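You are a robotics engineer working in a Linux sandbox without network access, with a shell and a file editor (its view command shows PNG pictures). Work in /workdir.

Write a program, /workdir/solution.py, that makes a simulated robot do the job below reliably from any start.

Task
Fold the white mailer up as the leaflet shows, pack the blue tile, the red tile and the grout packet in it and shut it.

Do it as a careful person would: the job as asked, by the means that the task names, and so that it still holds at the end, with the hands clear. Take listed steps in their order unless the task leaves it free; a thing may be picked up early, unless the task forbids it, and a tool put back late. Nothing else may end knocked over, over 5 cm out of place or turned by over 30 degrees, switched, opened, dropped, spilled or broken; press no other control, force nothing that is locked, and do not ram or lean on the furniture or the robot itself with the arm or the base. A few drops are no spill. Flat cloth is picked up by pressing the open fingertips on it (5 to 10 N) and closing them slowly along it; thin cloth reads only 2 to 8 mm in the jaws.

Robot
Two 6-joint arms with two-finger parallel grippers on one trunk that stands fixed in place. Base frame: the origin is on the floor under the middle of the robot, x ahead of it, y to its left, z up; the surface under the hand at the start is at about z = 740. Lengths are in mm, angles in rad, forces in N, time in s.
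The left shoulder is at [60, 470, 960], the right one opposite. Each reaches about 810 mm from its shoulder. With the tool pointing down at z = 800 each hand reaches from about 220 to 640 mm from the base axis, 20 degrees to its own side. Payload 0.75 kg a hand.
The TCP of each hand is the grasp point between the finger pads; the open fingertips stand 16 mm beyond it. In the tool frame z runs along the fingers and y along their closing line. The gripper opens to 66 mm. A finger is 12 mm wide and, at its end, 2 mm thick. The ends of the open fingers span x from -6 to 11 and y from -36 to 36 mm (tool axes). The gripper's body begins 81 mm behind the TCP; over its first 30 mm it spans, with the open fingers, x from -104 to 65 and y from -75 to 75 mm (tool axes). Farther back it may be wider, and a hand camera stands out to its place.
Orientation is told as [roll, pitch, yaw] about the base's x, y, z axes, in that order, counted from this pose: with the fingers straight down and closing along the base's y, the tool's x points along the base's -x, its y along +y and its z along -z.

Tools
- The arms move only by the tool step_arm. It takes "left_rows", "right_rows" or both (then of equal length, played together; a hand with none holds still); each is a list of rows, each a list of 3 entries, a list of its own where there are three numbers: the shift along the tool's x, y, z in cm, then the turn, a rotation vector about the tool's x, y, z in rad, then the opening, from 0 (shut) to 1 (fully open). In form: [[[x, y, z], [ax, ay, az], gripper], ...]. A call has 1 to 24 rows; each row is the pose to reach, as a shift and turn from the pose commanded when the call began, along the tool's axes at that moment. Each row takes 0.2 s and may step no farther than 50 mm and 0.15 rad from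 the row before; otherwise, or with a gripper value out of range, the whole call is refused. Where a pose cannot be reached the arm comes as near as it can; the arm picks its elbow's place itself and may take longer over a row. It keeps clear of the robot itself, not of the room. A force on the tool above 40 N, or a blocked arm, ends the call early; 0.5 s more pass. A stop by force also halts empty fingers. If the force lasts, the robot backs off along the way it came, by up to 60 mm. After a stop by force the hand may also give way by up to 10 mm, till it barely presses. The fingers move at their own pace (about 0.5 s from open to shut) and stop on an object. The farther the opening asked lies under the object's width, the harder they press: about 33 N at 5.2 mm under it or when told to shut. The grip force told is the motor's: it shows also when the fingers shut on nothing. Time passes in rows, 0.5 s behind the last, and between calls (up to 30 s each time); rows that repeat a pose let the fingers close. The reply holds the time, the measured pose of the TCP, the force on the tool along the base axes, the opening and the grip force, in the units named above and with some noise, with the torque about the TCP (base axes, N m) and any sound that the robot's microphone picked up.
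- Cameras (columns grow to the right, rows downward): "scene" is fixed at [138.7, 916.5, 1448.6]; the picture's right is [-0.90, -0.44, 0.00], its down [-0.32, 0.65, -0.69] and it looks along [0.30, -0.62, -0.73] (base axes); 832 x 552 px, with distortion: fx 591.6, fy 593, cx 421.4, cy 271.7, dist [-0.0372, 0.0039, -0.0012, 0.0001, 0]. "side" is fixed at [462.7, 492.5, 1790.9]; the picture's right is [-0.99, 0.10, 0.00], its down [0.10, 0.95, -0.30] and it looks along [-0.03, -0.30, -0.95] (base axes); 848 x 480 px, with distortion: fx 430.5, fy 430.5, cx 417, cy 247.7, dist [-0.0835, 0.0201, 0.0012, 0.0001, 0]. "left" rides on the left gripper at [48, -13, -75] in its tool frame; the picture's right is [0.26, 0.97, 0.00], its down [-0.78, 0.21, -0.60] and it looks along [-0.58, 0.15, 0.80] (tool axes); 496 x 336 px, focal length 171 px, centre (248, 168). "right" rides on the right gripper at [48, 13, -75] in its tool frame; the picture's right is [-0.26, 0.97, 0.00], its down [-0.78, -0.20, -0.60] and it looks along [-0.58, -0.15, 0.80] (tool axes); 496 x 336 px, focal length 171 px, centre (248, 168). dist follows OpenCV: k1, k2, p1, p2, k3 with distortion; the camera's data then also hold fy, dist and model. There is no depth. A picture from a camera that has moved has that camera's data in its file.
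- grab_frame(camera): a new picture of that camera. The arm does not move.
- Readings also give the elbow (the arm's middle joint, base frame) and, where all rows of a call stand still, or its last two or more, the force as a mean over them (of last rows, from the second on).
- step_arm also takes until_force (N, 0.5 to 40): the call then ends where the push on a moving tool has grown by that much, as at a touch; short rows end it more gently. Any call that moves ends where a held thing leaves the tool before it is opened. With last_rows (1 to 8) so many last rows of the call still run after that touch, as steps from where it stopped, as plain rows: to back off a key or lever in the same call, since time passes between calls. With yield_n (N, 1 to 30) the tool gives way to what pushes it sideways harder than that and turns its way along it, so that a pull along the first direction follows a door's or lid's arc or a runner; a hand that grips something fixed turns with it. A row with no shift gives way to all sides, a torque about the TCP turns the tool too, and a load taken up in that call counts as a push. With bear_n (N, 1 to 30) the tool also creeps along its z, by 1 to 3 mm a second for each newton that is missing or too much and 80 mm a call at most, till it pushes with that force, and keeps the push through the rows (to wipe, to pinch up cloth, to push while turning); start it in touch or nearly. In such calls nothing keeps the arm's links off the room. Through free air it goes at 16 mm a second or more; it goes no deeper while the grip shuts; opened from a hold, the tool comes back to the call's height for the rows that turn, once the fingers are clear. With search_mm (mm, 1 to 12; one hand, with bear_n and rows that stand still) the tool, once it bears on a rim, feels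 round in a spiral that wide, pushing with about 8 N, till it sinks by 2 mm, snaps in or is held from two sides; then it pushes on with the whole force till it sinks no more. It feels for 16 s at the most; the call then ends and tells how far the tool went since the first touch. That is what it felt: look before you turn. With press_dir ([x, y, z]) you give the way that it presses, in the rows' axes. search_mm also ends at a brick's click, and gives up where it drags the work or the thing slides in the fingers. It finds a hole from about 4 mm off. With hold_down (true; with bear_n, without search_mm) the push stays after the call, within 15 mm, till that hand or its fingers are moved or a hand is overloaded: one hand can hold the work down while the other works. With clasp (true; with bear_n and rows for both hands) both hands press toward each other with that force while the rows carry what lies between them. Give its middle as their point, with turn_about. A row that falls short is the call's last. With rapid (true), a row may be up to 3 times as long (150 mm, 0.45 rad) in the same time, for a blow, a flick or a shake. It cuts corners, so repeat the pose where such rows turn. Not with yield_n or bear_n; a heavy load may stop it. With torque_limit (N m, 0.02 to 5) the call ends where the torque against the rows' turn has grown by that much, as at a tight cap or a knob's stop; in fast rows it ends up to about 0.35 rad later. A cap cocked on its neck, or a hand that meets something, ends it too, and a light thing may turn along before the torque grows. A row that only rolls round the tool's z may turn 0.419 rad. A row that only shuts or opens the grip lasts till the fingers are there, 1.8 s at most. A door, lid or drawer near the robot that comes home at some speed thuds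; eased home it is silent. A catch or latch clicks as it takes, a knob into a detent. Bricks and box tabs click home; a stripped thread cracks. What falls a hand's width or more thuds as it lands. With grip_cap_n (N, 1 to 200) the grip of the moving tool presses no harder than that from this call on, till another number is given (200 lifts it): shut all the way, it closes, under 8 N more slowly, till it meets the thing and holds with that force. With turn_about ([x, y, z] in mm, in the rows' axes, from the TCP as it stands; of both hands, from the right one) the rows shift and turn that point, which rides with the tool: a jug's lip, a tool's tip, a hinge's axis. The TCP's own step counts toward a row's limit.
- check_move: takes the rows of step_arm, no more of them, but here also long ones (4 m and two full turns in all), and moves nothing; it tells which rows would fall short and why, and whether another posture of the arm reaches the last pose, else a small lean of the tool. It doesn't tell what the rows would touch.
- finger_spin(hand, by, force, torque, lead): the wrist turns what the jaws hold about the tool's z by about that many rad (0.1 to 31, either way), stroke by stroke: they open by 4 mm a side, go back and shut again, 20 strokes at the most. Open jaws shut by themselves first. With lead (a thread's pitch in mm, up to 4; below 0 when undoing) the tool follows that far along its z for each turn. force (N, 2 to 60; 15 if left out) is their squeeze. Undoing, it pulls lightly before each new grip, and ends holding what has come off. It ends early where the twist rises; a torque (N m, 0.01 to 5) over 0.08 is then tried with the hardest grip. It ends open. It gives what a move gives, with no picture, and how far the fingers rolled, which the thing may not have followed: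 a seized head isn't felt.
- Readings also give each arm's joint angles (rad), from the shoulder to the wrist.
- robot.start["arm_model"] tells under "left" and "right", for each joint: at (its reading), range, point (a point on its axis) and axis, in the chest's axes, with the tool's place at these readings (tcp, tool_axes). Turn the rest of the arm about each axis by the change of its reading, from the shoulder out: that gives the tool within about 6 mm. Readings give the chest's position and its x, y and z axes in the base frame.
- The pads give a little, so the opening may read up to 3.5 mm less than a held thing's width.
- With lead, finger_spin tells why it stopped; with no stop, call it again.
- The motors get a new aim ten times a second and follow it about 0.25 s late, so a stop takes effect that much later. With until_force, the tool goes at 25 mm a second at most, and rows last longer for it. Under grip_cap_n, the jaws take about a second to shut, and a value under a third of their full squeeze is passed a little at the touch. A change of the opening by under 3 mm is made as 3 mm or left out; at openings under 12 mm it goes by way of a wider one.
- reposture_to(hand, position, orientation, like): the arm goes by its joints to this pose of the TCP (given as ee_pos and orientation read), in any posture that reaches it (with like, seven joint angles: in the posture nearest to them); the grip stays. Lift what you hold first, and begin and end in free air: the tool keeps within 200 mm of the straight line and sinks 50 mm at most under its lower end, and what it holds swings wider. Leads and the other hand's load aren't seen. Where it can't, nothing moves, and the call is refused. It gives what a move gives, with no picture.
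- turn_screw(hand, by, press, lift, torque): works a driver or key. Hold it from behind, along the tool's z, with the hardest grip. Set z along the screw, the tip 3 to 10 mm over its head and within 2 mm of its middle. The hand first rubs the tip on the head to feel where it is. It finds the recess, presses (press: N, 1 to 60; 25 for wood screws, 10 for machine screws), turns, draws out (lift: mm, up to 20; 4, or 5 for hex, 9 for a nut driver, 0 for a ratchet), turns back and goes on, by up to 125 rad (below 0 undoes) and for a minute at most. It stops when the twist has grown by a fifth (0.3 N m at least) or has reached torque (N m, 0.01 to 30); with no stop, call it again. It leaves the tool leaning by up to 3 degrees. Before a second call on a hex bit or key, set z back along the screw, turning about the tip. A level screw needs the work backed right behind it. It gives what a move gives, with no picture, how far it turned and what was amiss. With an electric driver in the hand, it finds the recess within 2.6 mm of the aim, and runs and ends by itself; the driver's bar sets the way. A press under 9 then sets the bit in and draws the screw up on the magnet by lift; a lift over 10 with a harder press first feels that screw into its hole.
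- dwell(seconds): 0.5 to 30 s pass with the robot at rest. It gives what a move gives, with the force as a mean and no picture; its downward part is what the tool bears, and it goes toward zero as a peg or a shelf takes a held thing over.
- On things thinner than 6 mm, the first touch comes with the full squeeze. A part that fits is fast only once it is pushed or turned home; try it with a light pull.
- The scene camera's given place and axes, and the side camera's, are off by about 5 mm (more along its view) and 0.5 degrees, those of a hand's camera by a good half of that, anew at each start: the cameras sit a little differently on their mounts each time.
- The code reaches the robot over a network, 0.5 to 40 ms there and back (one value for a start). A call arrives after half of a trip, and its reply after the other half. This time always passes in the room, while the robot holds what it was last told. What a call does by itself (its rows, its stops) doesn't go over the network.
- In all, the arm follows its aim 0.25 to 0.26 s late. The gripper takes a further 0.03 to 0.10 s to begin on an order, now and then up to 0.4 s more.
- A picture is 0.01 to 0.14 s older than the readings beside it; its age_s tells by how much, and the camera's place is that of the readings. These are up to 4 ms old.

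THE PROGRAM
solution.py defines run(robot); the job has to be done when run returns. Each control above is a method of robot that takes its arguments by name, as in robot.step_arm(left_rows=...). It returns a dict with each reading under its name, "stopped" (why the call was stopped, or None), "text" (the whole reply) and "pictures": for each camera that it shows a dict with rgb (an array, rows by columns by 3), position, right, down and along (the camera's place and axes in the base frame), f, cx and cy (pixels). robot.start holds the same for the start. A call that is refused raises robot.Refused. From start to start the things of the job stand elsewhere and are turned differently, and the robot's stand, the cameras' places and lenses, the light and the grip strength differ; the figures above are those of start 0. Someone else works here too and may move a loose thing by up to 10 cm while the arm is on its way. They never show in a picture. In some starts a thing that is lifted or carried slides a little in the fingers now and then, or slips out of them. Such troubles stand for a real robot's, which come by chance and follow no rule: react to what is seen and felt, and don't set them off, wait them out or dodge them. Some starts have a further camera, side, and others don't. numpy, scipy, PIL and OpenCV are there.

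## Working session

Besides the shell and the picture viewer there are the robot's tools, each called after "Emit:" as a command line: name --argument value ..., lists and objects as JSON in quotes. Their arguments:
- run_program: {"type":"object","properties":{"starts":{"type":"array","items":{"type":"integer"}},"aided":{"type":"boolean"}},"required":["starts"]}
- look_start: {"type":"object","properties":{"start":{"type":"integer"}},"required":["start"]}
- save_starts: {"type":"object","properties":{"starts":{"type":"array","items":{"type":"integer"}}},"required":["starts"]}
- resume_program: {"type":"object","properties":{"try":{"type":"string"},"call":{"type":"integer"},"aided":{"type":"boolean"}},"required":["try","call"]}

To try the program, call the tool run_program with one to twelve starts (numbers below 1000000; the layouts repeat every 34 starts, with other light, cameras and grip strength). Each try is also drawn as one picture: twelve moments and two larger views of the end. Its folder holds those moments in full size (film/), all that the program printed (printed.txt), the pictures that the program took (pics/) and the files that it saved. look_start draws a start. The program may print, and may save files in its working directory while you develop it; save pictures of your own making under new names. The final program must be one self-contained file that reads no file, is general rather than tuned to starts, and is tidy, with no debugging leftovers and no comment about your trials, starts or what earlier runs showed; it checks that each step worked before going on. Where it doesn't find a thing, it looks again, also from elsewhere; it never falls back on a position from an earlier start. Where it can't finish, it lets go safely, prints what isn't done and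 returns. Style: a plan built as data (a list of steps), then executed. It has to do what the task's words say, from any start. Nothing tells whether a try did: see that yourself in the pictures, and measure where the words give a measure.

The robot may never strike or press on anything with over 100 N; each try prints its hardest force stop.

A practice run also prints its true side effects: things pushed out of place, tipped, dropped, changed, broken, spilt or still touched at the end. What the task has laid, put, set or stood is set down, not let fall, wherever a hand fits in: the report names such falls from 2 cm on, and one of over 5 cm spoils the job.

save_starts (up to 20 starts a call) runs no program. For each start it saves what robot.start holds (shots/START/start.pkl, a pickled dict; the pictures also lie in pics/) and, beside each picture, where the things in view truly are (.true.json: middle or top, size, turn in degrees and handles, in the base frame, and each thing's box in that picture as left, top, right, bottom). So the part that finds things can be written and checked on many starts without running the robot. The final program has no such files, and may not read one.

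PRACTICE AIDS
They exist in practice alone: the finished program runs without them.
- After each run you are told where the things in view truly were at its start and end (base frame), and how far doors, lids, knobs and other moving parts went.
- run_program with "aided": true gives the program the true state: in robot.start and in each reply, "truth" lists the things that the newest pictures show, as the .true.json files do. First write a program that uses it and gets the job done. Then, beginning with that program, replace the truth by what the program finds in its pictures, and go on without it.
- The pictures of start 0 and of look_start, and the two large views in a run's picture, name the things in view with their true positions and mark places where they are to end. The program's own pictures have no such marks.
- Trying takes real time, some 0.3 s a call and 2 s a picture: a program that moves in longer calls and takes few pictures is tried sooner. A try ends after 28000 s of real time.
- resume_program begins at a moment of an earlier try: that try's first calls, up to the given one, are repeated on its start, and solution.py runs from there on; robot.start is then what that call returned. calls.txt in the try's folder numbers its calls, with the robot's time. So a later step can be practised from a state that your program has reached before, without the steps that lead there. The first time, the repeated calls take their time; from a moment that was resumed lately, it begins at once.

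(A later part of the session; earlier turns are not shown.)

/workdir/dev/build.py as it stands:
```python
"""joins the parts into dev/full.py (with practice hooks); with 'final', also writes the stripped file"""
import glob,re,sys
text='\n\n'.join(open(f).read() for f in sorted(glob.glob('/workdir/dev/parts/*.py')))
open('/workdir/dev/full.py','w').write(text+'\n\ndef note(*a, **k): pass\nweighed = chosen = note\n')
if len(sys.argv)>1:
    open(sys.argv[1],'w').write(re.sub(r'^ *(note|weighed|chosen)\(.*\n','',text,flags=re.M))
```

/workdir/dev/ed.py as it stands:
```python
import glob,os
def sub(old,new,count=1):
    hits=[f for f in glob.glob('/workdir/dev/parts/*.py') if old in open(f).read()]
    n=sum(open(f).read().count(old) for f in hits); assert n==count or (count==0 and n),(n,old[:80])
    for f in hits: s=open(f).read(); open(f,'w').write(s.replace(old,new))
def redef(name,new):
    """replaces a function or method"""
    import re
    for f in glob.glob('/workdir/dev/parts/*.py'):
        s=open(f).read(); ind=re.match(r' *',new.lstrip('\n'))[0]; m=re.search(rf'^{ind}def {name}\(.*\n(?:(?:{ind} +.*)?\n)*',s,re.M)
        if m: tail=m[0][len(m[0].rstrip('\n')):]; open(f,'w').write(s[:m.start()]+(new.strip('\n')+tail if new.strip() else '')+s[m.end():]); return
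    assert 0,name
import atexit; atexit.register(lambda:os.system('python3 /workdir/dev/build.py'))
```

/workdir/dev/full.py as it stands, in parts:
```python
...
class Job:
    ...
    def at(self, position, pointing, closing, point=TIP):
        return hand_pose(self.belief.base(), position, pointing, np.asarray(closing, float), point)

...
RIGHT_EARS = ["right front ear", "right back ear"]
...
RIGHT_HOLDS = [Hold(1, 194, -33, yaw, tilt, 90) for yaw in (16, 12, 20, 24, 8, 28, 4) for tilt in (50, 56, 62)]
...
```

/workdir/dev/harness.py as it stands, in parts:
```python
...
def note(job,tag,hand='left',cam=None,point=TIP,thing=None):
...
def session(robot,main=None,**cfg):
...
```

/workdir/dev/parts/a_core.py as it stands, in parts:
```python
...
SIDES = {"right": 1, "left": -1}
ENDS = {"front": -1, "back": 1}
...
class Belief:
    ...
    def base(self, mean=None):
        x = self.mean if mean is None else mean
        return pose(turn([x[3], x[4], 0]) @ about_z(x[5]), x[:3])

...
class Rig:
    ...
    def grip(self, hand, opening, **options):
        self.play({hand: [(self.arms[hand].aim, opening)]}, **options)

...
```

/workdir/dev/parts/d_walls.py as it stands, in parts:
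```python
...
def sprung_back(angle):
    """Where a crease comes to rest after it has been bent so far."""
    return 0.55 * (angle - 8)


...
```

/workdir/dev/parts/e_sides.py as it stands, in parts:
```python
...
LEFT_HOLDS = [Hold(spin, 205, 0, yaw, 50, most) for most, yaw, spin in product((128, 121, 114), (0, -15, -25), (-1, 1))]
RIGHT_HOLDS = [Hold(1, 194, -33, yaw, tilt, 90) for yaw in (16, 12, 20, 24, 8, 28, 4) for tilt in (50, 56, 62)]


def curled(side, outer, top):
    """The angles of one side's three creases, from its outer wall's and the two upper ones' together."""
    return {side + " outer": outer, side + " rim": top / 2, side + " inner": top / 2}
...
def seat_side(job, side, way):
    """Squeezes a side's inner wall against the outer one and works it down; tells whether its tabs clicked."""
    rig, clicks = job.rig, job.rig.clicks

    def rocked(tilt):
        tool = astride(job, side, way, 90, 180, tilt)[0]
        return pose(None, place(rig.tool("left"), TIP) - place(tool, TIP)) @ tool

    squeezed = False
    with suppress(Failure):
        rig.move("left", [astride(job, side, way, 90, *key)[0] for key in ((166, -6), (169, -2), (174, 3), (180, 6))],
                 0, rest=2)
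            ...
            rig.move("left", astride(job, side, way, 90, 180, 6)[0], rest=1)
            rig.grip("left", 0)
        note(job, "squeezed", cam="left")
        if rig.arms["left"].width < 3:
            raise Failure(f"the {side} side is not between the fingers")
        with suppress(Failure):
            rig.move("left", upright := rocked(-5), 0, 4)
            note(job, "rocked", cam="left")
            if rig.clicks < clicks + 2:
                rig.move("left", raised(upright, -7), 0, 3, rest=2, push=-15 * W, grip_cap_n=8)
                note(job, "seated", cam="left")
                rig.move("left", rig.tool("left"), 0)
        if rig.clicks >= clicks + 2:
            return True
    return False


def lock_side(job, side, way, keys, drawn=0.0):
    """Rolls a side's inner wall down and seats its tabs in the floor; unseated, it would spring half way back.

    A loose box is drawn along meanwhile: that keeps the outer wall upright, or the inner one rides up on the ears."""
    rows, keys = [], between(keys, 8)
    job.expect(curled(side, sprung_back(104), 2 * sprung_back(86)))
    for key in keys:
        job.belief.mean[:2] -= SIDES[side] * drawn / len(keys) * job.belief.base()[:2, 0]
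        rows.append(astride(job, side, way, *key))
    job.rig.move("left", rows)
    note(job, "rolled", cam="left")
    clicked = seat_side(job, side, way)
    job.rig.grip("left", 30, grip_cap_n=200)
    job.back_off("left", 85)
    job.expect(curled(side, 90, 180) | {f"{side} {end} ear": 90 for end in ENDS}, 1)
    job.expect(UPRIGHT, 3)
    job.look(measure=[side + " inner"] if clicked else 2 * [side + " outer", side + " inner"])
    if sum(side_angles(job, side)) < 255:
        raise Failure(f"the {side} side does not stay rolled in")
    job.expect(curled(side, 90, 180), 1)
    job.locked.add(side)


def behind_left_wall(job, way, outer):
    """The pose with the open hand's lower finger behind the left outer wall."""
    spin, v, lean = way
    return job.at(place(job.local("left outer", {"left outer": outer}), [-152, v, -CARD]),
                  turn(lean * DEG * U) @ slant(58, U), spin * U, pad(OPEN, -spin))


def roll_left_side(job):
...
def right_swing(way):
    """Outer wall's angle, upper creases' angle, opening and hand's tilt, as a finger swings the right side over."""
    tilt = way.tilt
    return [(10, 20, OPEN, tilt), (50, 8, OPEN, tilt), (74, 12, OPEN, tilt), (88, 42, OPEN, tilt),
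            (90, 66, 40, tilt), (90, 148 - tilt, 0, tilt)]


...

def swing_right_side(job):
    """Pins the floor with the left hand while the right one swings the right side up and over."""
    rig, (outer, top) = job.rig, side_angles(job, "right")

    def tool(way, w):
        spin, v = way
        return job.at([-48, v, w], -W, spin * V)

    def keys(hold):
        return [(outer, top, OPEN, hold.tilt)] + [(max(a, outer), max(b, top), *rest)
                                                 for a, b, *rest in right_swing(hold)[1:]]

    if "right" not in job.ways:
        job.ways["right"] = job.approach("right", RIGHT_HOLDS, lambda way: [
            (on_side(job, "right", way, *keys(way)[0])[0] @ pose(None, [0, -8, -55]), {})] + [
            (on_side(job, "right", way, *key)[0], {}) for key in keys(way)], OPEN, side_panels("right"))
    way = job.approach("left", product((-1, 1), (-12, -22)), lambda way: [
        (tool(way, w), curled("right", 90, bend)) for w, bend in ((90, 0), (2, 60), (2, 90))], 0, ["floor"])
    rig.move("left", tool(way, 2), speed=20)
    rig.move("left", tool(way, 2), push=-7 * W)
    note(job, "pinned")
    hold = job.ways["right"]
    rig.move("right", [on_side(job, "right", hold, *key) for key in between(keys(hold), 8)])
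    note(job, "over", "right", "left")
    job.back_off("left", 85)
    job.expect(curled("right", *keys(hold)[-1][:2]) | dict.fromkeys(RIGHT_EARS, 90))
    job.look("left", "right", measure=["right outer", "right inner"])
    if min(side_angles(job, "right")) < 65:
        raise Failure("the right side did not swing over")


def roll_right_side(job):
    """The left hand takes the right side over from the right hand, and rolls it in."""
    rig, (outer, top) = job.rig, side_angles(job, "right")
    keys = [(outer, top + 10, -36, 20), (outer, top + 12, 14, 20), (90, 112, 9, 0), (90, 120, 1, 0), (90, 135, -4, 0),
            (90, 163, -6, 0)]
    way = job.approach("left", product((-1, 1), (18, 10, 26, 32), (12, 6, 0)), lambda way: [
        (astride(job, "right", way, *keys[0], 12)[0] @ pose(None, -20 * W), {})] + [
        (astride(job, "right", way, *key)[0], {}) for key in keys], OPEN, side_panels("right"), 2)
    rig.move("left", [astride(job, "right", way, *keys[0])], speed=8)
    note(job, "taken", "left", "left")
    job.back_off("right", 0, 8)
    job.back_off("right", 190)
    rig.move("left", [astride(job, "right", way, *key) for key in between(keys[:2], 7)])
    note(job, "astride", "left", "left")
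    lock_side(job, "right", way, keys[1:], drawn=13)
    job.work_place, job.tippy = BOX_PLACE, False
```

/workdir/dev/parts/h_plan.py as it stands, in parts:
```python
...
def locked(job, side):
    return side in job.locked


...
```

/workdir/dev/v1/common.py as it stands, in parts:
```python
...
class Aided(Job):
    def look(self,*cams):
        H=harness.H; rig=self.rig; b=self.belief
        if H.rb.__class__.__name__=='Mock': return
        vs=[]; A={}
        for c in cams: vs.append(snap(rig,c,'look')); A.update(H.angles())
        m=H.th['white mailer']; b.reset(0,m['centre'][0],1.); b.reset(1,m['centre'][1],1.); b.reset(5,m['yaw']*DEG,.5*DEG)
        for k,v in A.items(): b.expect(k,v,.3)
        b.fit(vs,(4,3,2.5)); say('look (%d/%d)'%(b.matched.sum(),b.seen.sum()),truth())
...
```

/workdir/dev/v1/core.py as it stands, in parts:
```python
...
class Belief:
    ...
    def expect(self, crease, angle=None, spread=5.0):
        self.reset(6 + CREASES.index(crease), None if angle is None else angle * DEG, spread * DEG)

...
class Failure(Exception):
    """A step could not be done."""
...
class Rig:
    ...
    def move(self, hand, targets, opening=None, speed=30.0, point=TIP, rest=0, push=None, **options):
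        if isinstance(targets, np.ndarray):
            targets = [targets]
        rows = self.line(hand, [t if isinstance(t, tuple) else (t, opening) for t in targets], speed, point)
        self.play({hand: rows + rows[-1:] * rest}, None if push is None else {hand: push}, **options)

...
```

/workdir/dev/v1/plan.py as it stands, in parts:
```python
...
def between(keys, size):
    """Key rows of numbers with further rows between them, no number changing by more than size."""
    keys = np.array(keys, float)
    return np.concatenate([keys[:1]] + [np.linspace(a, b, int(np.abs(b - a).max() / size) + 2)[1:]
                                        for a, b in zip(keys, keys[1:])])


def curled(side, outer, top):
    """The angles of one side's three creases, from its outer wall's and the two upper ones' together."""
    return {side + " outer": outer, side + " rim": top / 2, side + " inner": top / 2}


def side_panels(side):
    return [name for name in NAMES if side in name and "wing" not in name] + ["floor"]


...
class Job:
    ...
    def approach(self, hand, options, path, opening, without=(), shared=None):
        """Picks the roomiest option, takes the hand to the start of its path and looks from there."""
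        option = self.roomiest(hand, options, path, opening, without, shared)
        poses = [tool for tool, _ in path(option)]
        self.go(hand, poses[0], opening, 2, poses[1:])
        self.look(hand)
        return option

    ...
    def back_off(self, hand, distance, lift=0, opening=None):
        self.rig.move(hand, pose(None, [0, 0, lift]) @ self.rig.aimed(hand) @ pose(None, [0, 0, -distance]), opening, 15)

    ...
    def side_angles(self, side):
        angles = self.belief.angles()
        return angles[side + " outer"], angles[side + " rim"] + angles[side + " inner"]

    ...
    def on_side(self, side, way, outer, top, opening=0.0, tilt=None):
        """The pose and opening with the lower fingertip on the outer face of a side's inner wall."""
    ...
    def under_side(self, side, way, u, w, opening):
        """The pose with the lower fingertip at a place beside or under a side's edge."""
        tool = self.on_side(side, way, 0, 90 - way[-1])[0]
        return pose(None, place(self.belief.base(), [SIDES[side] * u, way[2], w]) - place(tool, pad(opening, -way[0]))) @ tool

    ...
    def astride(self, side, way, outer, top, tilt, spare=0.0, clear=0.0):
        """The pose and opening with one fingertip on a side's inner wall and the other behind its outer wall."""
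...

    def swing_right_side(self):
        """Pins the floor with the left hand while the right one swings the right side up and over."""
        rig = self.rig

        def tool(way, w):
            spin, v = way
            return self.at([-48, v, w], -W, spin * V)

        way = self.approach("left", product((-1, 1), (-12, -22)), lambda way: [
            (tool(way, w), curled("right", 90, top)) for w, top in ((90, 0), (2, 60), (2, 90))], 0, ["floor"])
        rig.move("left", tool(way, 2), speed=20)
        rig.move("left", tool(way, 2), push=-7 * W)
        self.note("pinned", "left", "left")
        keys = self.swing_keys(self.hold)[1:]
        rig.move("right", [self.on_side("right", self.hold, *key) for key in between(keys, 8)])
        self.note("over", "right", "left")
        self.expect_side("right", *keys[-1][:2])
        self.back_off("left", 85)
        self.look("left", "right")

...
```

```bash
cd /workdir/dev; cp -r parts parts_098; cat > /tmp/e2.py <<'EOF'
from ed import *
redef('swing_right_side','''
def swing_right_side(job):
    """Pins the floor with the left hand while the right one swings the right side up and over.

    A side that has been let go is limp: one finger then leads the inner wall, and the other the outer one."""
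    rig, (outer, top), held = job.rig, side_angles(job, "right"), "right" in job.ways

    def tool(way, w):
        spin, v = way
        return job.at([-48, v, w], -W, spin * V)

    def swing(hold):
        if not held:
            return [(under_side(job, "right", hold, *key), key[2]) for key in between(LIMP_SWING, 10)]
        keys = [(max(a, outer), max(b, top), *rest) for a, b, *rest in right_swing(hold)]
        return [on_side(job, "right", hold, *key) for key in between(keys, 8)]

    if not held:
        job.ways["right"] = job.approach("right", RIGHT_HOLDS, lambda hold: [(row[0], {}) for row in swing(hold)[::4]],
                                         LIMP_SWING[0][2], side_panels("right"))
    way = job.approach("left", product((-1, 1), (-12, -22)), lambda way: [
        (tool(way, w), curled("right", 90, bend)) for w, bend in ((90, 0), (2, 60), (2, 90))], 0, ["floor"])
    rig.move("left", tool(way, 2), speed=20)
    rig.move("left", tool(way, 2), push=-7 * W)
    note(job, "pinned")
    rig.move("right", swing(job.ways["right"]))
    note(job, "over", "right", "left")
    job.back_off("left", 85)
    job.expect(curled("right", 90, 85 if held else 120) | dict.fromkeys(RIGHT_EARS, 90))
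    job.look("left", "right", measure=["right outer", "right inner"])
    if (np.array(side_angles(job, "right")) < (72, 40)).any():
        raise Failure("the right side did not swing over")
''')
sub('''    keys = [(outer, top + 10, -36, 20), (outer, top + 12, 14, 20), (90, 112, 9, 0), (90, 120, 1, 0), (90, 135, -4, 0),
            (90, 163, -6, 0)]
''','''    keys = [(outer, top + 10, -36, 20), (outer, max(top + 12, 85), 14, 20)] + [
        (90, max(top + 12, bend), tilt, 0) for bend, tilt in ((112, 9), (120, 1), (135, -4), (163, -6))]
''')
sub('''for tilt in (50, 56, 62)]

''','''for tilt in (50, 56, 62)]
# Places of the lower fingertip (out from the floor's middle, and up), with the hand's opening.
LIMP_SWING = [(255, 22, 44), (215, 34, 44), (160, 50, 44), (90, 54, 44), (90, 38, 27)]

''')
EOF
PYTHONPATH=. python3 /tmp/e2.py; grep -n "MARK raise_right_side" ../runs/098_start{8021,8012,9010,9011}/log.txt; cat > exp.py <<'EOF'
from harness import *
def run(robot):
    session(robot,fails=3,faults=['squeezed'],stop='roll_right_side')
EOF
```

```text
../runs/098_start8021/log.txt:127:331 MARK raise_right_side t=537 real 1100
../runs/098_start8012/log.txt:127:333 MARK raise_right_side t=512 real 1065
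../runs/098_start9010/log.txt:128:337 MARK raise_right_side t=548 real 1099
../runs/098_start9011/log.txt:124:326 MARK raise_right_side t=512 real 1034
```

Emit:
resume_program --try "098_start8021" --call 331 --aided true

```text
start 8021: the program ran to its end; ended at 698 s after 107 calls; force stops 0; side effects: none; picture: runs/099_start8021/film.png
truly, at the start (base frame, mm): white mailer middle [334.0, 155.0, 741.0], turned -123.0 degrees; blue tile middle [629.0, -143.0, 758.0], turned 62.0 degrees; white mailer inside top [338.0, 153.0, 742.0], turned -123.0 degrees; red tile middle [556.0, -100.0, 759.0], turned 62.0 degrees; grout packet middle [482.0, -57.0, 760.0], turned 57.0 degrees; white mailer left outer wall middle [405.0, 265.0, 741.0], turned to -0.1 degrees (shut 90.0, open 0.0); white mailer back wall middle [414.0, 104.0, 741.0], turned to 0.0 degrees (shut 90.0, open 0.0); white mailer left wall top middle [425.0, 295.0, 741.0], turned to 0.0 degrees (shut 90.0, open 0.0); white mailer left back ear middle [478.0, 206.0, 741.0], turned to -0.0 degrees (shut 90.0, open 0.0); white mailer front wall middle [255.0, 207.0, 741.0], turned to 0.0 degrees (shut 90.0, open 0.0); white mailer left front ear middle [321.0, 308.0, 741.0], turned to -0.0 degrees (shut 90.0, open 0.0); white mailer left inner wall middle [444.0, 325.0, 741.0], turned to 0.0 degrees (shut 90.0, open 0.0); white mailer right lid wing middle [433.0, -43.0, 741.0], turned to -0.0 degrees (shut 90.0, open 0.0); white mailer right outer wall middle [264.0, 46.0, 741.0], turned to 0.1 degrees (shut 90.0, open 0.0); white mailer right back ear middle [347.0, 3.0, 741.0], turned to 0.1 degrees (shut 90.0, open 0.0); white mailer lid middle [493.0, 53.0, 741.0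], turned to -0.0 degrees (shut 90.0, open 0.0)
truly, at the end (base frame, mm): white mailer middle [359.0, 282.0, 741.0], turned -95.0 degrees; blue tile middle [628.0, -143.0, 757.0], turned 62.0 degrees; white mailer inside top [363.0, 281.0, 742.0], turned -95.0 degrees; red tile middle [555.0, -100.0, 757.0], turned 62.0 degrees; grout packet middle [482.0, -58.0, 758.0], turned 57.0 degrees; white mailer right wall top middle [351.0, 188.0, 809.0], turned to 94.9 degrees (shut 90.0, open 0.0); white mailer right inner wall middle [351.0, 191.0, 775.0], turned to 84.4 degrees (shut 90.0, open 0.0); white mailer right outer wall middle [350.0, 186.0, 775.0], turned to 89.6 degrees (shut 90.0, open 0.0); white mailer right back ear middle [385.0, 186.0, 774.0], turned to 89.5 degrees (shut 90.0, open 0.0); white mailer right front ear middle [317.0, 192.0, 773.0], turned to 89.6 degrees (shut 90.0, open 0.0); white mailer right lid wing middle [451.0, 160.0, 855.0], turned to 0.5 degrees (shut 90.0, open 0.0); white mailer back wall middle [420.0, 276.0, 775.0], turned to 89.3 degrees (shut 90.0, open 0.0); white mailer front wall middle [298.0, 287.0, 775.0], turned to 89.9 degrees (shut 90.0, open 0.0); white mailer lid middle [461.0, 273.0, 853.0], turned to -41.4 degrees (shut 90.0, open 0.0); white mailer left wall top middle [367.0, 375.0, 809.0], turned to 88.8 degrees (shut 90.0, open 0.0); white mailer left inner wall middle [367.0, 373.0, 776.0], turned to 91.2 degrees (shut 90.0, open 0.0)
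truly, parts that move: white mailer left outer wall turns from 90 (shut) to 0 (open) degrees: -0.1 at the start, -0.1 to 114.6 on the way, 89.6 at the end; white mailer back wall turns from 90 (shut) to 0 (open) degrees: 0 at the start, -0.6 to 91.7 on the way, 89.3 at the end; white mailer left wall top turns from 90 (shut) to 0 (open) degrees: 0 at the start, -0.5 to 103.1 on the way, 88.8 at the end; white mailer left back ear turns from 90 (shut) to 0 (open) degrees: -0 at the start, -0 to 144.3 on the way, 89.5 at the end; white mailer front wall turns from 90 (shut) to 0 (open) degrees: 0 at the start, 0 to 91.8 on the way, 89.9 at the end; white mailer left front ear turns from 90 (shut) to 0 (open) degrees: -0 at the start, -0 to 145.4 on the way, 89.6 at the end; white mailer left inner wall turns from 90 (shut) to 0 (open) degrees: 0 at the start, 0 to 104.1 on the way, 91.2 at the end; white mailer right lid wing turns from 90 (shut) to 0 (open) degrees: -0 at the start, -0 to 0.5 on the way, 0.5 at the end
Could not roll in the right side: injected at squeezed
```

```bash
cd /workdir; ./last | cut -c1-170
```

```text
14:48
== 099_start8021
409 squeezed L [94 21 27] miss [-0.6 -2.9 -3. ] g 5.4 F [-8 -7 9] | ri=93 tilt=6
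411 rocked L [95 22 28] miss [-0.6 -0.7 -0.4] g 5.8 F [5 7 -3] | ri=91 x=368 y=276 tilt=0
413 seated L [89 14 10] miss [5.1 6.8 10. ] g 6.5 F [2 0 9] | x=364 y=282
418 squeezed L [94 20 24] miss [-0.8 -1.7 0.3] g 5.4 F [-6 -6 2] | ri=89 rr=91 x=362 y=278 tilt=5
420 rocked L [95 20 24] miss [-0.6 -0.5 -0.2] g 5.8 F [7 7 -3] | ri=88 rr=93 x=365 y=276 tilt=0
422 seated L [89 13 7] miss [4.7 7. 9.4] g 6.5 F [4 5 9] | x=361 y=282
427 squeezed L [95 19 24] miss [-1.5 -1.3 0. ] g 5.4 F [-3 -2 4] | ri=86 rr=95 y=278 tilt=5
429 rocked L [95 19 25] miss [-0.3 0.1 -0.3] g 5.8 F [6 6 -3] | rr=96 y=276 tilt=0
431 seated L [90 12 7] miss [5.2 7.1 9.8] g 6.5 F [3 4 10] | x=359 y=282
438 look lrsi 887/1176 ro:91 ri:92 ri~185/179
438 MARK roll_right_side t=698 real 265
438 STOP
```

```bash
cd /workdir; head -n -12 runs/099_start8021/log.txt | cut -c1-170
```

```text
331 resumed 098_start8021 raise_right_side 0.4
335 look l 101/157  d~-1,-6 | lo=90 B=90 lr=89 lbe=90 F=90 lfe=90 li=91 ro=40 ri=2 rfe=87 rr=2 x=359 y=267 yaw=-96 tilt=2
337 pinned L [-48 -13   2] miss [-0.1  1.1  0.3] g 0.0 F [ 0 -4 16] | ro=41 tilt=0
339 over R [ 66 -33  82] miss [ 1.  -0.3 -4.8] g 0.0 F [1 0 4] | ro=90 ri=12 rfe=90 rr=45
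342 look lr 244/323 ro:89 ri:31  | rbe=90
342 MARK swing_right_side t=559 real 36
345 look l 79/126   | L=-43 rr=50
347 taken L [ 81  20 107] miss [0.2 1.5 1.4] g 65.6 F [-3 -5  3] | ro=88 rr=62
351 astride L [84 28 70] miss [-2.  -0.   0.2] g 65.6 F [-4 -6  2] | ro=90 ri=9 rr=72
353 rolled L [89 27 30] miss [-1.8 -0.9 -1.3] g 20.7 F [0 0 5] | ri=59 rr=103 y=278
354 PRINT Could not roll in the right side: injected at squeezed @note:58 < seat_side:1787 < lock_side:1813 < roll_right_side:1968 | ri=105 rr=76 x=362 y=281 tilt=6
359 floor L [-20 -16   1] miss [0.3 1.5 0.8] g 0.0 F [-1  1 19] | ri=99 y=276 tilt=0
368 look lrsi 1351/1788 L:-41 T:0 ro:90 ri:92 rw:0 rfe:89 rbe:90 lw:0 ri~185/179 | rr=81 x=366
371 look l 185/241  ri~185/179 | 
373 route [364.  269.2 -96.1] to [360. 260. -94.] | y=273
374 slid L [-82  -5  20] miss [-0.5 -1.5  0.4] g 5.4 F [ 2  7 -7] | x=363 y=263 yaw=-94
377 look lsi 507/601  ri~185/196 | 
382 look lsi 657/825  ri~185/179 | 
382 MARK slide_mailer t=632 real 145
384 look r 166/214  ri~185/179 d~-4,-1 | 
386 look l 105/152  ri~185/179 | 
388 pinned L [-47 -12   1] miss [-0.9  0.4  0.9] g 0.0 F [ 1  0 10] | 
390 over R [ 86 -32  50] miss [-2.1 -1.1  0.4] g 26.5 F [2 0 5] | L=-41 ri=96 rr=83
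393 look lr 336/404 ro:90 ri:60 ri~120/179 | ri=95 rr=85
393 MARK swing_right_side t=650 real 168
  > 394 heard: click, click
396 LOST l 58/112  ri~120/179 | ri=91 rr=88
399 look lrsi 739/896  ri~120/179 | 
401 taken L [84 14 62] miss [-0.1 -0.4  0.2] g 66.0 F [-4 -4  4] | 
405 astride L [89 20 34] miss [-0.7 -0.1 -0. ] g 61.9 F [-6 -5  2] | y=265
407 rolled L [88 17 28] miss [-1.1  0.7  0.7] g 20.1 F [-1 -1  4] | x=365 y=279
```

```bash
cd /workdir; for f in runs/0[6-9]*_start*/log.txt; do awk '/heard/{n=gsub(/click/,"");if(n)printf "%d ",n} /MARK roll_left_side/{printf "L "} /MARK roll_right_side/{printf "R "} /MARK press_lid/{printf "P "} END{print ""}' $f; done | sort | uniq -c | sort -rn | head -14; grep -n "clicks" dev/parts/*.py | grep -v e_sides; cat > dev/exp.py <<'EOF'
from harness import *
def run(robot):
    session(robot,fails=4,faults=['over','rolled'],stop='roll_right_side')
EOF
```

```text
     63 2 L 2 R P 
     43 
      6 2 L 2 R 
      6 2 L 
      3 P 
      1 L 2 2 R 
      1 L 
      1 2 R 
      1 2 L 2 R P P P 
dev/parts/a_core.py:817:        self.clicks = 0
dev/parts/a_core.py:828:        self.clicks += reply["text"].count("click")
```

Emit:
resume_program --try "098_start8021" --call 331 --aided true

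```text
start 8021: the program ran to its end; ended at 935 s after 126 calls; force stops 0; side effects: none; picture: runs/100_start8021/film.png
truly, at the start (base frame, mm): white mailer middle [334.0, 155.0, 741.0], turned -123.0 degrees; blue tile middle [629.0, -143.0, 758.0], turned 62.0 degrees; white mailer inside top [338.0, 153.0, 742.0], turned -123.0 degrees; red tile middle [556.0, -100.0, 759.0], turned 62.0 degrees; grout packet middle [482.0, -57.0, 760.0], turned 57.0 degrees; white mailer left outer wall middle [405.0, 265.0, 741.0], turned to -0.1 degrees (shut 90.0, open 0.0); white mailer back wall middle [414.0, 104.0, 741.0], turned to 0.0 degrees (shut 90.0, open 0.0); white mailer left wall top middle [425.0, 295.0, 741.0], turned to 0.0 degrees (shut 90.0, open 0.0); white mailer left back ear middle [478.0, 206.0, 741.0], turned to -0.0 degrees (shut 90.0, open 0.0); white mailer front wall middle [255.0, 207.0, 741.0], turned to 0.0 degrees (shut 90.0, open 0.0); white mailer left front ear middle [321.0, 308.0, 741.0], turned to -0.0 degrees (shut 90.0, open 0.0); white mailer left inner wall middle [444.0, 325.0, 741.0], turned to 0.0 degrees (shut 90.0, open 0.0); white mailer right lid wing middle [433.0, -43.0, 741.0], turned to -0.0 degrees (shut 90.0, open 0.0); white mailer right outer wall middle [264.0, 46.0, 741.0], turned to 0.1 degrees (shut 90.0, open 0.0); white mailer right back ear middle [347.0, 3.0, 741.0], turned to 0.1 degrees (shut 90.0, open 0.0); white mailer lid middle [493.0, 53.0, 741.0], turned to -0.0 degrees (shut 90.0, open 0.0)
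truly, at the end (base frame, mm): white mailer middle [315.0, 346.0, 741.0], turned -8.0 degrees; blue tile middle [628.0, -143.0, 757.0], turned 62.0 degrees; white mailer inside top [316.0, 350.0, 742.0], turned -8.0 degrees; red tile middle [555.0, -100.0, 757.0], turned 62.0 degrees; grout packet middle [482.0, -58.0, 758.0], turned 57.0 degrees; white mailer right back ear middle [414.0, 367.0, 773.0], turned to 86.4 degrees (shut 90.0, open 0.0); white mailer lid middle [328.0, 444.0, 856.0], turned to -38.4 degrees (shut 90.0, open 0.0); white mailer right lid wing middle [441.0, 429.0, 857.0], turned to 0.4 degrees (shut 90.0, open 0.0); white mailer right inner wall middle [448.0, 328.0, 811.0], turned to 83.1 degrees (shut 90.0, open 0.0); white mailer back wall middle [323.0, 407.0, 775.0], turned to 89.9 degrees (shut 90.0, open 0.0); white mailer right front ear middle [406.0, 298.0, 775.0], turned to 83.1 degrees (shut 90.0, open 0.0); white mailer right outer wall middle [437.0, 330.0, 761.0], turned to 36.2 degrees (shut 90.0, open 0.0); white mailer right wall top middle [466.0, 326.0, 783.0], turned to 7.1 degrees (shut 90.0, open 0.0); white mailer front wall middle [307.0, 284.0, 775.0], turned to 87.5 degrees (shut 90.0, open 0.0); white mailer tuck flap middle [336.0, 500.0, 927.0], turned to -1.2 degrees (shut 90.0, open 0.0); white mailer left wall top middle [222.0, 359.0, 809.0], turned to 88.8 degrees (shut 90.0, open 0.0)
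truly, parts that move: white mailer left outer wall turns from 90 (shut) to 0 (open) degrees: -0.1 at the start, -0.1 to 89.6 on the way, 89.6 at the end; white mailer back wall turns from 90 (shut) to 0 (open) degrees: 0 at the start, 0 to 90.4 on the way, 89.9 at the end; white mailer left wall top turns from 90 (shut) to 0 (open) degrees: 0 at the start, 0 to 89 on the way, 88.8 at the end; white mailer left back ear turns from 90 (shut) to 0 (open) degrees: -0 at the start, -0 to 89.6 on the way, 89.6 at the end; white mailer front wall turns from 90 (shut) to 0 (open) degrees: 0 at the start, 0 to 90 on the way, 87.5 at the end; white mailer left front ear turns from 90 (shut) to 0 (open) degrees: -0 at the start, -0 to 89.6 on the way, 89.5 at the end; white mailer left inner wall turns from 90 (shut) to 0 (open) degrees: 0 at the start, 0 to 91.3 on the way, 91.1 at the end; white mailer right lid wing turns from 90 (shut) to 0 (open) degrees: -0 at the start, -0 to 0.5 on the way, 0.4 at the end
Could not roll in the right side: injected at over
Could not roll in the right side: injected at rolled
Could not slide the mailer between the hands: the mailer does not look as it should
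Could not slide the mailer between the hands: the mailer does not look as it should
Could not slide the mailer between the hands: the mailer does not look as it should
```

```bash
cd /workdir; cat $(ls -d runs/*_start8021 | tail -1)/log.txt | cut -c1-170
```

```text
331 resumed 098_start8021 raise_right_side 0.4
335 look l 93/156  d~-1,-6 | lo=90 B=90 lr=89 lbe=90 F=90 li=91 ro=40 L=-43 ri=2 rfe=87 rr=2 x=359 y=267 yaw=-96 tilt=2
337 pinned L [-48 -12   2] miss [ 0.1 -0.   0.1] g 0.0 F [ 1  2 15] | ro=41 rbe=87 tilt=0
338 PRINT Could not roll in the right side: injected at over @note:58 < swing_right_side:1946 | ro=90 rbe=90 ri=12 rfe=90 rr=45
343 floor L [-20 -15   2] miss [-0.1  0.   0.4] g 0.0 F [ 0 -2 13] | rr=62 x=361
352 look lrsi 1286/1653 L:-42 T:-0 ro:67 ri:3 rw:0 rfe:89 rbe:88 lw:0 ro~67/49 ri~6/43 | ro=49 rbe=87 ri=1 rfe=88 rr=42 x=363
355 LOST r 23/42  ro~67/49 ri~6/43 | 
358 look rlsi 970/1319  ro~67/49 ri~6/43 | 
360 look l 107/152  ro~67/49 ri~6/43 | 
362 pinned L [-48 -13   1] miss [0.3 1.3 1.2] g 0.0 F [ 1  3 12] | 
364 over R [ 83 -31  52] miss [-0.9 -2.3 -2.7] g 28.2 F [ 6 -1  8] | ro=90 rbe=90 ri=7 rfe=90 rr=90
367 look lr 308/412 ro:90 ri:50  | 
367 MARK swing_right_side t=610 real 108
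370 look l 85/135  ri~99/104 | rr=97
372 taken L [78 15 77] miss [ 0.1 -0.8  0.7] g 66.0 F [-3 -5  4] | rr=99
376 astride L [83 20 48] miss [-0.6 -0.8  0. ] g 66.0 F [-6 -5  2] | 
377 PRINT Could not roll in the right side: injected at rolled @note:58 < lock_side:1812 < roll_right_side:1968 | ri=61 y=281
  > 381 stopped in row 4 (left hand): the held thing left the tool; the commanded pose is now the measured one
385 floor L [-22 -18   1] miss [1.7 2.7 1.4] g 0.0 F [ 1  1 10] | F=88 lfe=90 ro=45 rbe=87 ri=92 rfe=85 rr=10 x=304 y=349 yaw=-8
395 LOST lrsi 242/1078 L:92 T:-0 ro:88 ri:42 rw:87 rfe:91 rbe:90 lw:4 rw~87/0 L~92/-38 lw~4/-26 ri~85/91 d~55,-68 | L=-38 lw=-26 ri=83 rr=7 x=308
395 LOST lrsi 314/921 L:48 T:-0 ro:70 ri:33 rw:81 rfe:91 rbe:90 lw:1 rw~81/0 L~48/-38 lw~1/-26 ri~66/91 d~-27,31 | 
395 LOST lrsi 481/1430 L:-53 T:111 ro:70 ri:42 rw:12 rfe:106 rbe:90 lw:8 rw~12/0 L~-53/-38 lw~8/-26 ri~84/91 T~111/-1 d~-70,10 | 
400 LOST lrsi 122/805 L:85 T:90 ro:111 ri:43 rw:87 rfe:96 rbe:93 lw:-0 rw~87/0 L~85/-38 lw~-0/-26 ri~86/167 rfe~96/85 T~90/-1 d~98,-41 | 
400 LOST lrsi 399/1137 L:23 T:-0 ro:90 ri:45 rw:25 rfe:93 rbe:93 lw:78 rw~25/0 L~23/-38 lw~78/-26 ri~90/167 rfe~93/85 d~-29,29 | 
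400 LOST lrsi 556/1534 L:-42 T:98 ro:90 ri:45 rw:2 rfe:94 rbe:92 lw:6 lw~6/-26 ri~90/167 rfe~94/85 T~98/-1 d~-70,10 | 
403 LOST l 15/199  ro~53/45 L~-43/-38 ri~86/91 rfe~91/85 d~99,-36 | 
406 LOST lrsi 224/776  ro~53/45 L~-43/-38 ri~86/91 rfe~91/85 d~-31,29 | 
406 LOST lrsi 264/786  ro~51/45 L~-43/-38 ri~86/91 rfe~94/85 d~-69,6 | 
406 PRINT Could not slide the mailer between the hands: the mailer does not look as it should @look:1165 < approach:1218 < grip_left_wall:1873 < slide_mailer:2084 | 
411 floor L [-21 -18   1] miss [1.3 2.5 1.3] g 0.0 F [-2 -2  8] | ro=40 ri=92 rr=10
420 LOST lrsi 112/753 L:66 T:103 ro:108 ri:43 rw:87 rfe:91 rbe:91 lw:9 rw~87/0 L~66/-38 lw~9/-26 ri~86/166 rfe~91/84 T~103/-1 d~97,-33 | ri=83 x=312 y=347
420 LOST lrsi 216/787 L:112 T:60 ro:97 ri:32 rw:96 rfe:96 rbe:94 lw:1 rw~96/0 L~112/-38 lw~1/-26 ri~63/166 rfe~96/84 T~60/-1 d~-9,22 | 
420 LOST lrsi 400/977 L:2 T:6 ro:89 ri:46 rw:1 rfe:94 rbe:93 lw:54 L~2/-38 lw~54/-26 ri~93/166 rfe~94/84 T~6/-1 d~-86,11 | 
425 LOST lrsi 75/591 L:60 T:-0 ro:108 ri:43 rw:87 rfe:91 rbe:90 lw:1 rw~87/0 L~60/-38 lw~1/-26 ri~86/166 d~94,-37 | 
425 LOST lrsi 196/650 L:47 T:1 ro:67 ri:44 rw:111 rfe:93 rbe:90 lw:-0 rw~111/0 L~47/-38 lw~-0/-26 ri~87/166 d~-25,27 | 
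425 LOST lrsi 329/1003 L:-24 T:3 ro:65 ri:43 rw:86 rfe:105 rbe:90 lw:1 F~92/88 rw~86/0 L~-24/-38 lw~1/-26 ri~86/166 T~3/-1 d~-72,14 | 
428 LOST l 25/206  ro~53/41 L~-43/-38 ri~86/90 rfe~91/84 d~97,-35 | rr=7
431 LOST lrsi 211/790  ro~51/41 L~-43/-38 ri~85/90 rfe~91/84 d~-27,23 | 
431 LOST lrsi 235/785  ro~51/41 L~-43/-38 ri~86/90 rfe~93/84 d~-72,9 | 
431 PRINT Could not slide the mailer between the hands: the mailer does not look as it should @look:1165 < approach:1218 < grip_left_wall:1873 < slide_mailer:2084 | 
436 floor L [-22 -18   1] miss [1.7 2.7 1.3] g 0.0 F [-1 -1  8] | ro=36 ri=92 rfe=83 rr=9
446 LOST lrsi 97/607 L:60 T:1 ro:66 ri:44 rw:111 rfe:91 rbe:90 lw:1 rw~111/0 L~60/-38 lw~1/-26 ri~87/166 d~96,-36 | ri=83 x=315
446 LOST lrsi 196/645 L:48 T:-0 ro:66 ri:43 rw:111 rfe:93 rbe:90 lw:1 rw~111/0 L~48/-38 lw~1/-26 ri~86/166 d~-22,30 | 
446 LOST lrsi 364/1033 L:-21 T:0 ro:67 ri:43 rw:89 rfe:91 rbe:90 lw:-1 rw~89/0 L~-21/-38 lw~-1/-26 ri~86/166 d~-68,9 | 
451 LOST lrsi 119/761 L:66 T:102 ro:108 ri:44 rw:87 rfe:91 rbe:91 lw:-0 rw~87/0 L~66/-38 lw~-0/-26 ri~87/166 rfe~91/83 T~102/-1 d~89,-37 | 
451 LOST lrsi 256/863 L:24 T:1 ro:89 ri:47 rw:108 rfe:93 rbe:94 lw:78 rw~108/0 L~24/-38 lw~78/-26 ri~93/166 rfe~93/83 d~-21,25 | 
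451 LOST lrsi 394/989 L:6 T:1 ro:90 ri:45 rw:1 rfe:95 rbe:92 lw:57 L~6/-38 lw~57/-26 ri~90/166 rfe~95/83 d~-68,10 | 
454 LOST l 30/207  ro~53/36 L~-43/-38 ri~86/90 rfe~91/83 d~91,-32 | rr=7
457 LOST lrsi 171/926  ro~56/36 rbe~93/86 L~-43/-38 rfe~90/83 d~32,29 | 
457 LOST lrsi 281/815  ro~51/36 L~-43/-38 ri~86/90 rfe~94/83 d~-124,2 | 
457 PRINT Could not slide the mailer between the hands: the mailer does not look as it should @look:1165 < approach:1218 < grip_left_wall:1873 < slide_mailer:2084 | 
457 STOP
```

```bash
cd /workdir/dev
cat > /tmp/e3.py <<'EOF'
from ed import *
redef('lock_side','''
def lock_side(job, side, way, keys, drawn=0.0):
    """Rolls a side's inner wall down and seats its tabs in the floor.

    A loose box is drawn along meanwhile: that keeps the outer wall upright, or the inner one rides up on the ears.
    An unseated side would wedge itself between the fingers, so the hand leaves it by the way that it came."""
    rig, rows, keys, clicked = job.rig, [], between(keys, 8), False
    job.expect(curled(side, sprung_back(104), 2 * sprung_back(86)))
    for key in keys:
        job.belief.mean[:2] -= SIDES[side] * drawn / len(keys) * job.belief.base()[:2, 0]
        rows.append(astride(job, side, way, *key))
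    with suppress(Failure):
        rig.move("left", rows)
        note(job, "rolled", cam="left")
        clicked = seat_side(job, side, way)
    if clicked:
        rig.grip("left", 30, grip_cap_n=200)
    else:
        reached = np.argmin([np.abs(tool - rig.tool("left")).max() for tool, _ in rows])
        rig.move("left", rows[reached::-1], grip_cap_n=200)
        note(job, "unrolled", cam="left")
    job.back_off("left", 85)
    job.expect(curled(side, 90, 180) | {f"{side} {end} ear": 90 for end in ENDS}, 1)
    job.expect(UPRIGHT, 3)
    job.look(measure=[side + " inner"] if clicked else 2 * [side + " outer", side + " inner"])
    if sum(side_angles(job, side)) < 255:
        raise Failure(f"the {side} side does not stay rolled in")
    job.expect(curled(side, 90, 180), 1)
    job.locked.add(side)
''')
sub('rig, clicks = job.rig, job.rig.clicks\n','rig, tabs = job.rig, 2 * len(job.locked) + 2\n')
sub('rig.clicks < clicks + 2','rig.clicks < tabs')
sub('rig.clicks >= clicks + 2','rig.clicks >= tabs')
EOF
PYTHONPATH=. python3 /tmp/e3.py; grep -n "def relocate" -A32 parts/a_core.py; grep -l "heard.*click" ../runs/0[6-9]*/log.txt | while read f; do n=$(grep -o "click" $f | wc -l); [ $n -gt 4 ] && echo $f; done
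```

```text
678:    def relocate(self, views, radius):
679-        """Looks for the mailer all round the place where it was."""
680-        for size, count, reach in ((20, radius // 20, 6), (7, 2, 3)):
681-            cells = np.mgrid[(slice(-count, count + 1),) * 3].reshape(3, -1).T
682-            shifts = cells[np.linalg.norm(cells, axis=1) < count + 0.5] * size * [1, 1, DEG / 3.5]
683-            self.expect_at(*self.search(views, [0, 1, 5], shifts, reach)[[0, 1, 5]], 40)
684-
685-
686-# ------------------------------------------------------ things on the table
687-
688-SIZES = {"blue tile": (100, 50, 16), "red tile": (100, 50, 16), "grout packet": (70, 45, 18), "board": (140, 260, 9)}
689-BERTHS = {"blue tile": (-31, 4, CARD), "red tile": (31, 4, CARD), "grout packet": (0, 4, CARD + 16)}
690-COLOURED = {"blue tile": 0.8, "red tile": 0.8, "grout packet": 0.35}
691-GOODS = list(BERTHS)
692-CREAM = np.float32([0.03, 0, -0.09])
693-CELL = 4.0
694-GRID = np.mgrid[100:960:CELL, -440:760:CELL].transpose(1, 2, 0)
695-
696-
697-def block(name, count=2):
698-    """A lattice of points through a thing, in its own frame, whose origin is the middle of its underside."""
699-    return (np.mgrid[:count, :count, :2].reshape(3, -1).T / [count - 1, count - 1, 1] - [0.5, 0.5, 0]) * SIZES[name]
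700-
701-
702-def grid_at(height):
703-    return np.dstack([GRID, np.full(GRID.shape[:2], TABLE + height)])
704-
705-
706-def overhead(view, height, image=None):
707-    """A view's picture (or an image of its size) laid out on the grid at some height, and which cells it shows."""
708-    points = grid_at(height)
709-    pixels = project(view.picture, view.camera, points)
710-    shown = (in_frame(view.picture, pixels) & (lookup(view.hidden.astype(np.uint8), pixels) == 0)
```

Emit:
resume_program --try "098_start8021" --call 331 --aided true

```text
start 8021: the program ran to its end; ended at 741 s after 120 calls; force stops 0; side effects: none; picture: runs/101_start8021/film.png
truly, at the start (base frame, mm): white mailer middle [334.0, 155.0, 741.0], turned -123.0 degrees; blue tile middle [629.0, -143.0, 758.0], turned 62.0 degrees; white mailer inside top [338.0, 153.0, 742.0], turned -123.0 degrees; red tile middle [556.0, -100.0, 759.0], turned 62.0 degrees; grout packet middle [482.0, -57.0, 760.0], turned 57.0 degrees; white mailer left outer wall middle [405.0, 265.0, 741.0], turned to -0.1 degrees (shut 90.0, open 0.0); white mailer back wall middle [414.0, 104.0, 741.0], turned to 0.0 degrees (shut 90.0, open 0.0); white mailer left wall top middle [425.0, 295.0, 741.0], turned to 0.0 degrees (shut 90.0, open 0.0); white mailer left back ear middle [478.0, 206.0, 741.0], turned to -0.0 degrees (shut 90.0, open 0.0); white mailer front wall middle [255.0, 207.0, 741.0], turned to 0.0 degrees (shut 90.0, open 0.0); white mailer left front ear middle [321.0, 308.0, 741.0], turned to -0.0 degrees (shut 90.0, open 0.0); white mailer left inner wall middle [444.0, 325.0, 741.0], turned to 0.0 degrees (shut 90.0, open 0.0); white mailer right lid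 wing middle [433.0, -43.0, 741.0], turned to -0.0 degrees (shut 90.0, open 0.0); white mailer right outer wall middle [264.0, 46.0, 741.0], turned to 0.1 degrees (shut 90.0, open 0.0); white mailer right back ear middle [347.0, 3.0, 741.0], turned to 0.1 degrees (shut 90.0, open 0.0); white mailer lid middle [493.0, 53.0, 741.0], turned to -0.0 degrees (shut 90.0, open 0.0)
truly, at the end (base frame, mm): white mailer middle [361.0, 285.0, 741.0], turned -94.0 degrees; blue tile middle [628.0, -143.0, 757.0], turned 62.0 degrees; white mailer inside top [365.0, 285.0, 742.0], turned -94.0 degrees; red tile middle [555.0, -100.0, 757.0], turned 62.0 degrees; grout packet middle [482.0, -58.0, 758.0], turned 57.0 degrees; white mailer right wall top middle [354.0, 192.0, 809.0], turned to 88.4 degrees (shut 90.0, open 0.0); white mailer right inner wall middle [354.0, 194.0, 776.0], turned to 92.0 degrees (shut 90.0, open 0.0); white mailer right outer wall middle [353.0, 189.0, 775.0], turned to 89.6 degrees (shut 90.0, open 0.0); white mailer right back ear middle [388.0, 189.0, 774.0], turned to 89.5 degrees (shut 90.0, open 0.0); white mailer right front ear middle [320.0, 194.0, 774.0], turned to 89.5 degrees (shut 90.0, open 0.0); white mailer right lid wing middle [455.0, 164.0, 855.0], turned to 0.4 degrees (shut 90.0, open 0.0); white mailer back wall middle [422.0, 281.0, 775.0], turned to 88.9 degrees (shut 90.0, open 0.0); white mailer lid middle [463.0, 277.0, 853.0], turned to -41.0 degrees (shut 90.0, open 0.0); white mailer front wall middle [299.0, 290.0, 775.0], turned to 89.1 degrees (shut 90.0, open 0.0); white mailer left wall top middle [368.0, 379.0, 809.0], turned to 88.8 degrees (shut 90.0, open 0.0); white mailer left inner wall middle [368.0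, 376.0, 776.0], turned to 91.3 degrees (shut 90.0, open 0.0)
truly, parts that move: white mailer left outer wall turns from 90 (shut) to 0 (open) degrees: -0.1 at the start, -0.1 to 89.9 on the way, 89.6 at the end; white mailer back wall turns from 90 (shut) to 0 (open) degrees: 0 at the start, 0 to 89.9 on the way, 88.9 at the end; white mailer left wall top turns from 90 (shut) to 0 (open) degrees: 0 at the start, 0 to 89 on the way, 88.8 at the end; white mailer left back ear turns from 90 (shut) to 0 (open) degrees: -0 at the start, -0 to 89.6 on the way, 89.5 at the end; white mailer front wall turns from 90 (shut) to 0 (open) degrees: 0 at the start, 0 to 90 on the way, 89.1 at the end; white mailer left front ear turns from 90 (shut) to 0 (open) degrees: -0 at the start, -0 to 89.6 on the way, 89.6 at the end; white mailer left inner wall turns from 90 (shut) to 0 (open) degrees: 0 at the start, 0 to 91.5 on the way, 91.3 at the end; white mailer right lid wing turns from 90 (shut) to 0 (open) degrees: -0 at the start, -0 to 0.5 on the way, 0.4 at the end
Could not roll in the right side: injected at over
Could not roll in the right side: the right side does not stay rolled in
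```

```bash
cd /workdir; tail -n +15 $(ls -d runs/*_start8021 | tail -1)/log.txt | head -50 | cut -c1-150
```

```text
373 look l 102/151  ro~65/48 ri~9/45 | 
375 pinned L [-48 -13   1] miss [0.2 0.6 1. ] g 0.0 F [ 1  1 12] | 
377 over R [ 86 -31  51] miss [-2.  -2.1 -1.3] g 27.5 F [ 8 -2  8] | ro=90 rbe=90 ri=6 rfe=90 rr=92
380 look lr 326/423 ro:89 ri:60 ri~120/98 | 
380 MARK swing_right_side t=623 real 103
383 LOST l 46/100  ri~120/100 | rr=94
386 look lrsi 745/914  ri~119/100 | 
388 taken L [83 25 62] miss [ 1.  -3.   0.5] g 66.0 F [-4 -6  4] | ri=24 rr=100 x=370 y=262 yaw=-98
392 astride L [88 29 35] miss [ 0.1 -1.5  0.3] g 62.9 F [-7 -5  3] | ri=23 y=257
395 unrolled L [100  28  34] miss [ 0.3 -0.4  0.5] g 62.6 F [-7 -6  2] | ro=87 ri=44 rr=82 x=361 yaw=-92
400 look lrsi 1017/1326 ro:48 ri:45  | ro=50 rbe=87 ri=31 rfe=88 rr=60 x=358 y=264
400 PRINT Could not roll in the right side: the right side does not stay rolled in @lock_side:1827 < roll_right_side:1975 | 
405 floor L [-20 -16   1] miss [0.2 1.  1.2] g 0.0 F [ 2  2 12] | 
415 look lrsi 1362/1732 L:-41 T:1 ro:49 ri:47 rw:0 rfe:87 rbe:87 lw:1  | L=-41 x=361
417 look r 94/128   | 
420 look l 113/158   | 
422 pinned L [-49 -13   1] miss [1.2 0.6 1.3] g 0.0 F [ 1  3 12] | 
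424 over R [ 86 -31  50] miss [-2.1 -2.3  0.1] g 27.5 F [ 5 -1  6] | ro=90 rbe=90 ri=36 rfe=90 rr=81
427 look lr 342/419 ro:90 ri:60  | 
427 MARK swing_right_side t=710 real 211
430 look l 69/109   | rr=83
432 taken L [84 14 61] miss [ 0.3 -0.4  0.3] g 66.0 F [-4 -6  4] | ri=42 rr=87 yaw=-94
436 astride L [89 20 34] miss [-0.1 -0.3  0.5] g 62.9 F [-7 -5  4] | ro=87 ri=44 rr=84 x=363 y=261
438 rolled L [89 18 29] miss [-1.5  0.2 -1. ] g 20.7 F [1 1 6] | ro=89 ri=62 rr=101 x=361 y=279
440 squeezed L [94 21 28] miss [-1.1 -2.5 -4.1] g 5.4 F [-7 -7  9] | ri=104 rr=76 x=363 y=281 tilt=6
442 rocked L [94 21 29] miss [ 0.4 -0.7 -0.4] g 5.8 F [ 6  6 -3] | ri=101 rr=80 x=365 y=279 tilt=0
  > 443 heard: click, click
444 seated L [89 14 12] miss [5.8 6.5 9.6] g 6.5 F [ 3  4 11] | ri=92 rr=88 x=361 y=285
451 look lrsi 910/1194 ri:93 ri~185/180 | 
451 MARK roll_right_side t=740 real 262
451 STOP
```

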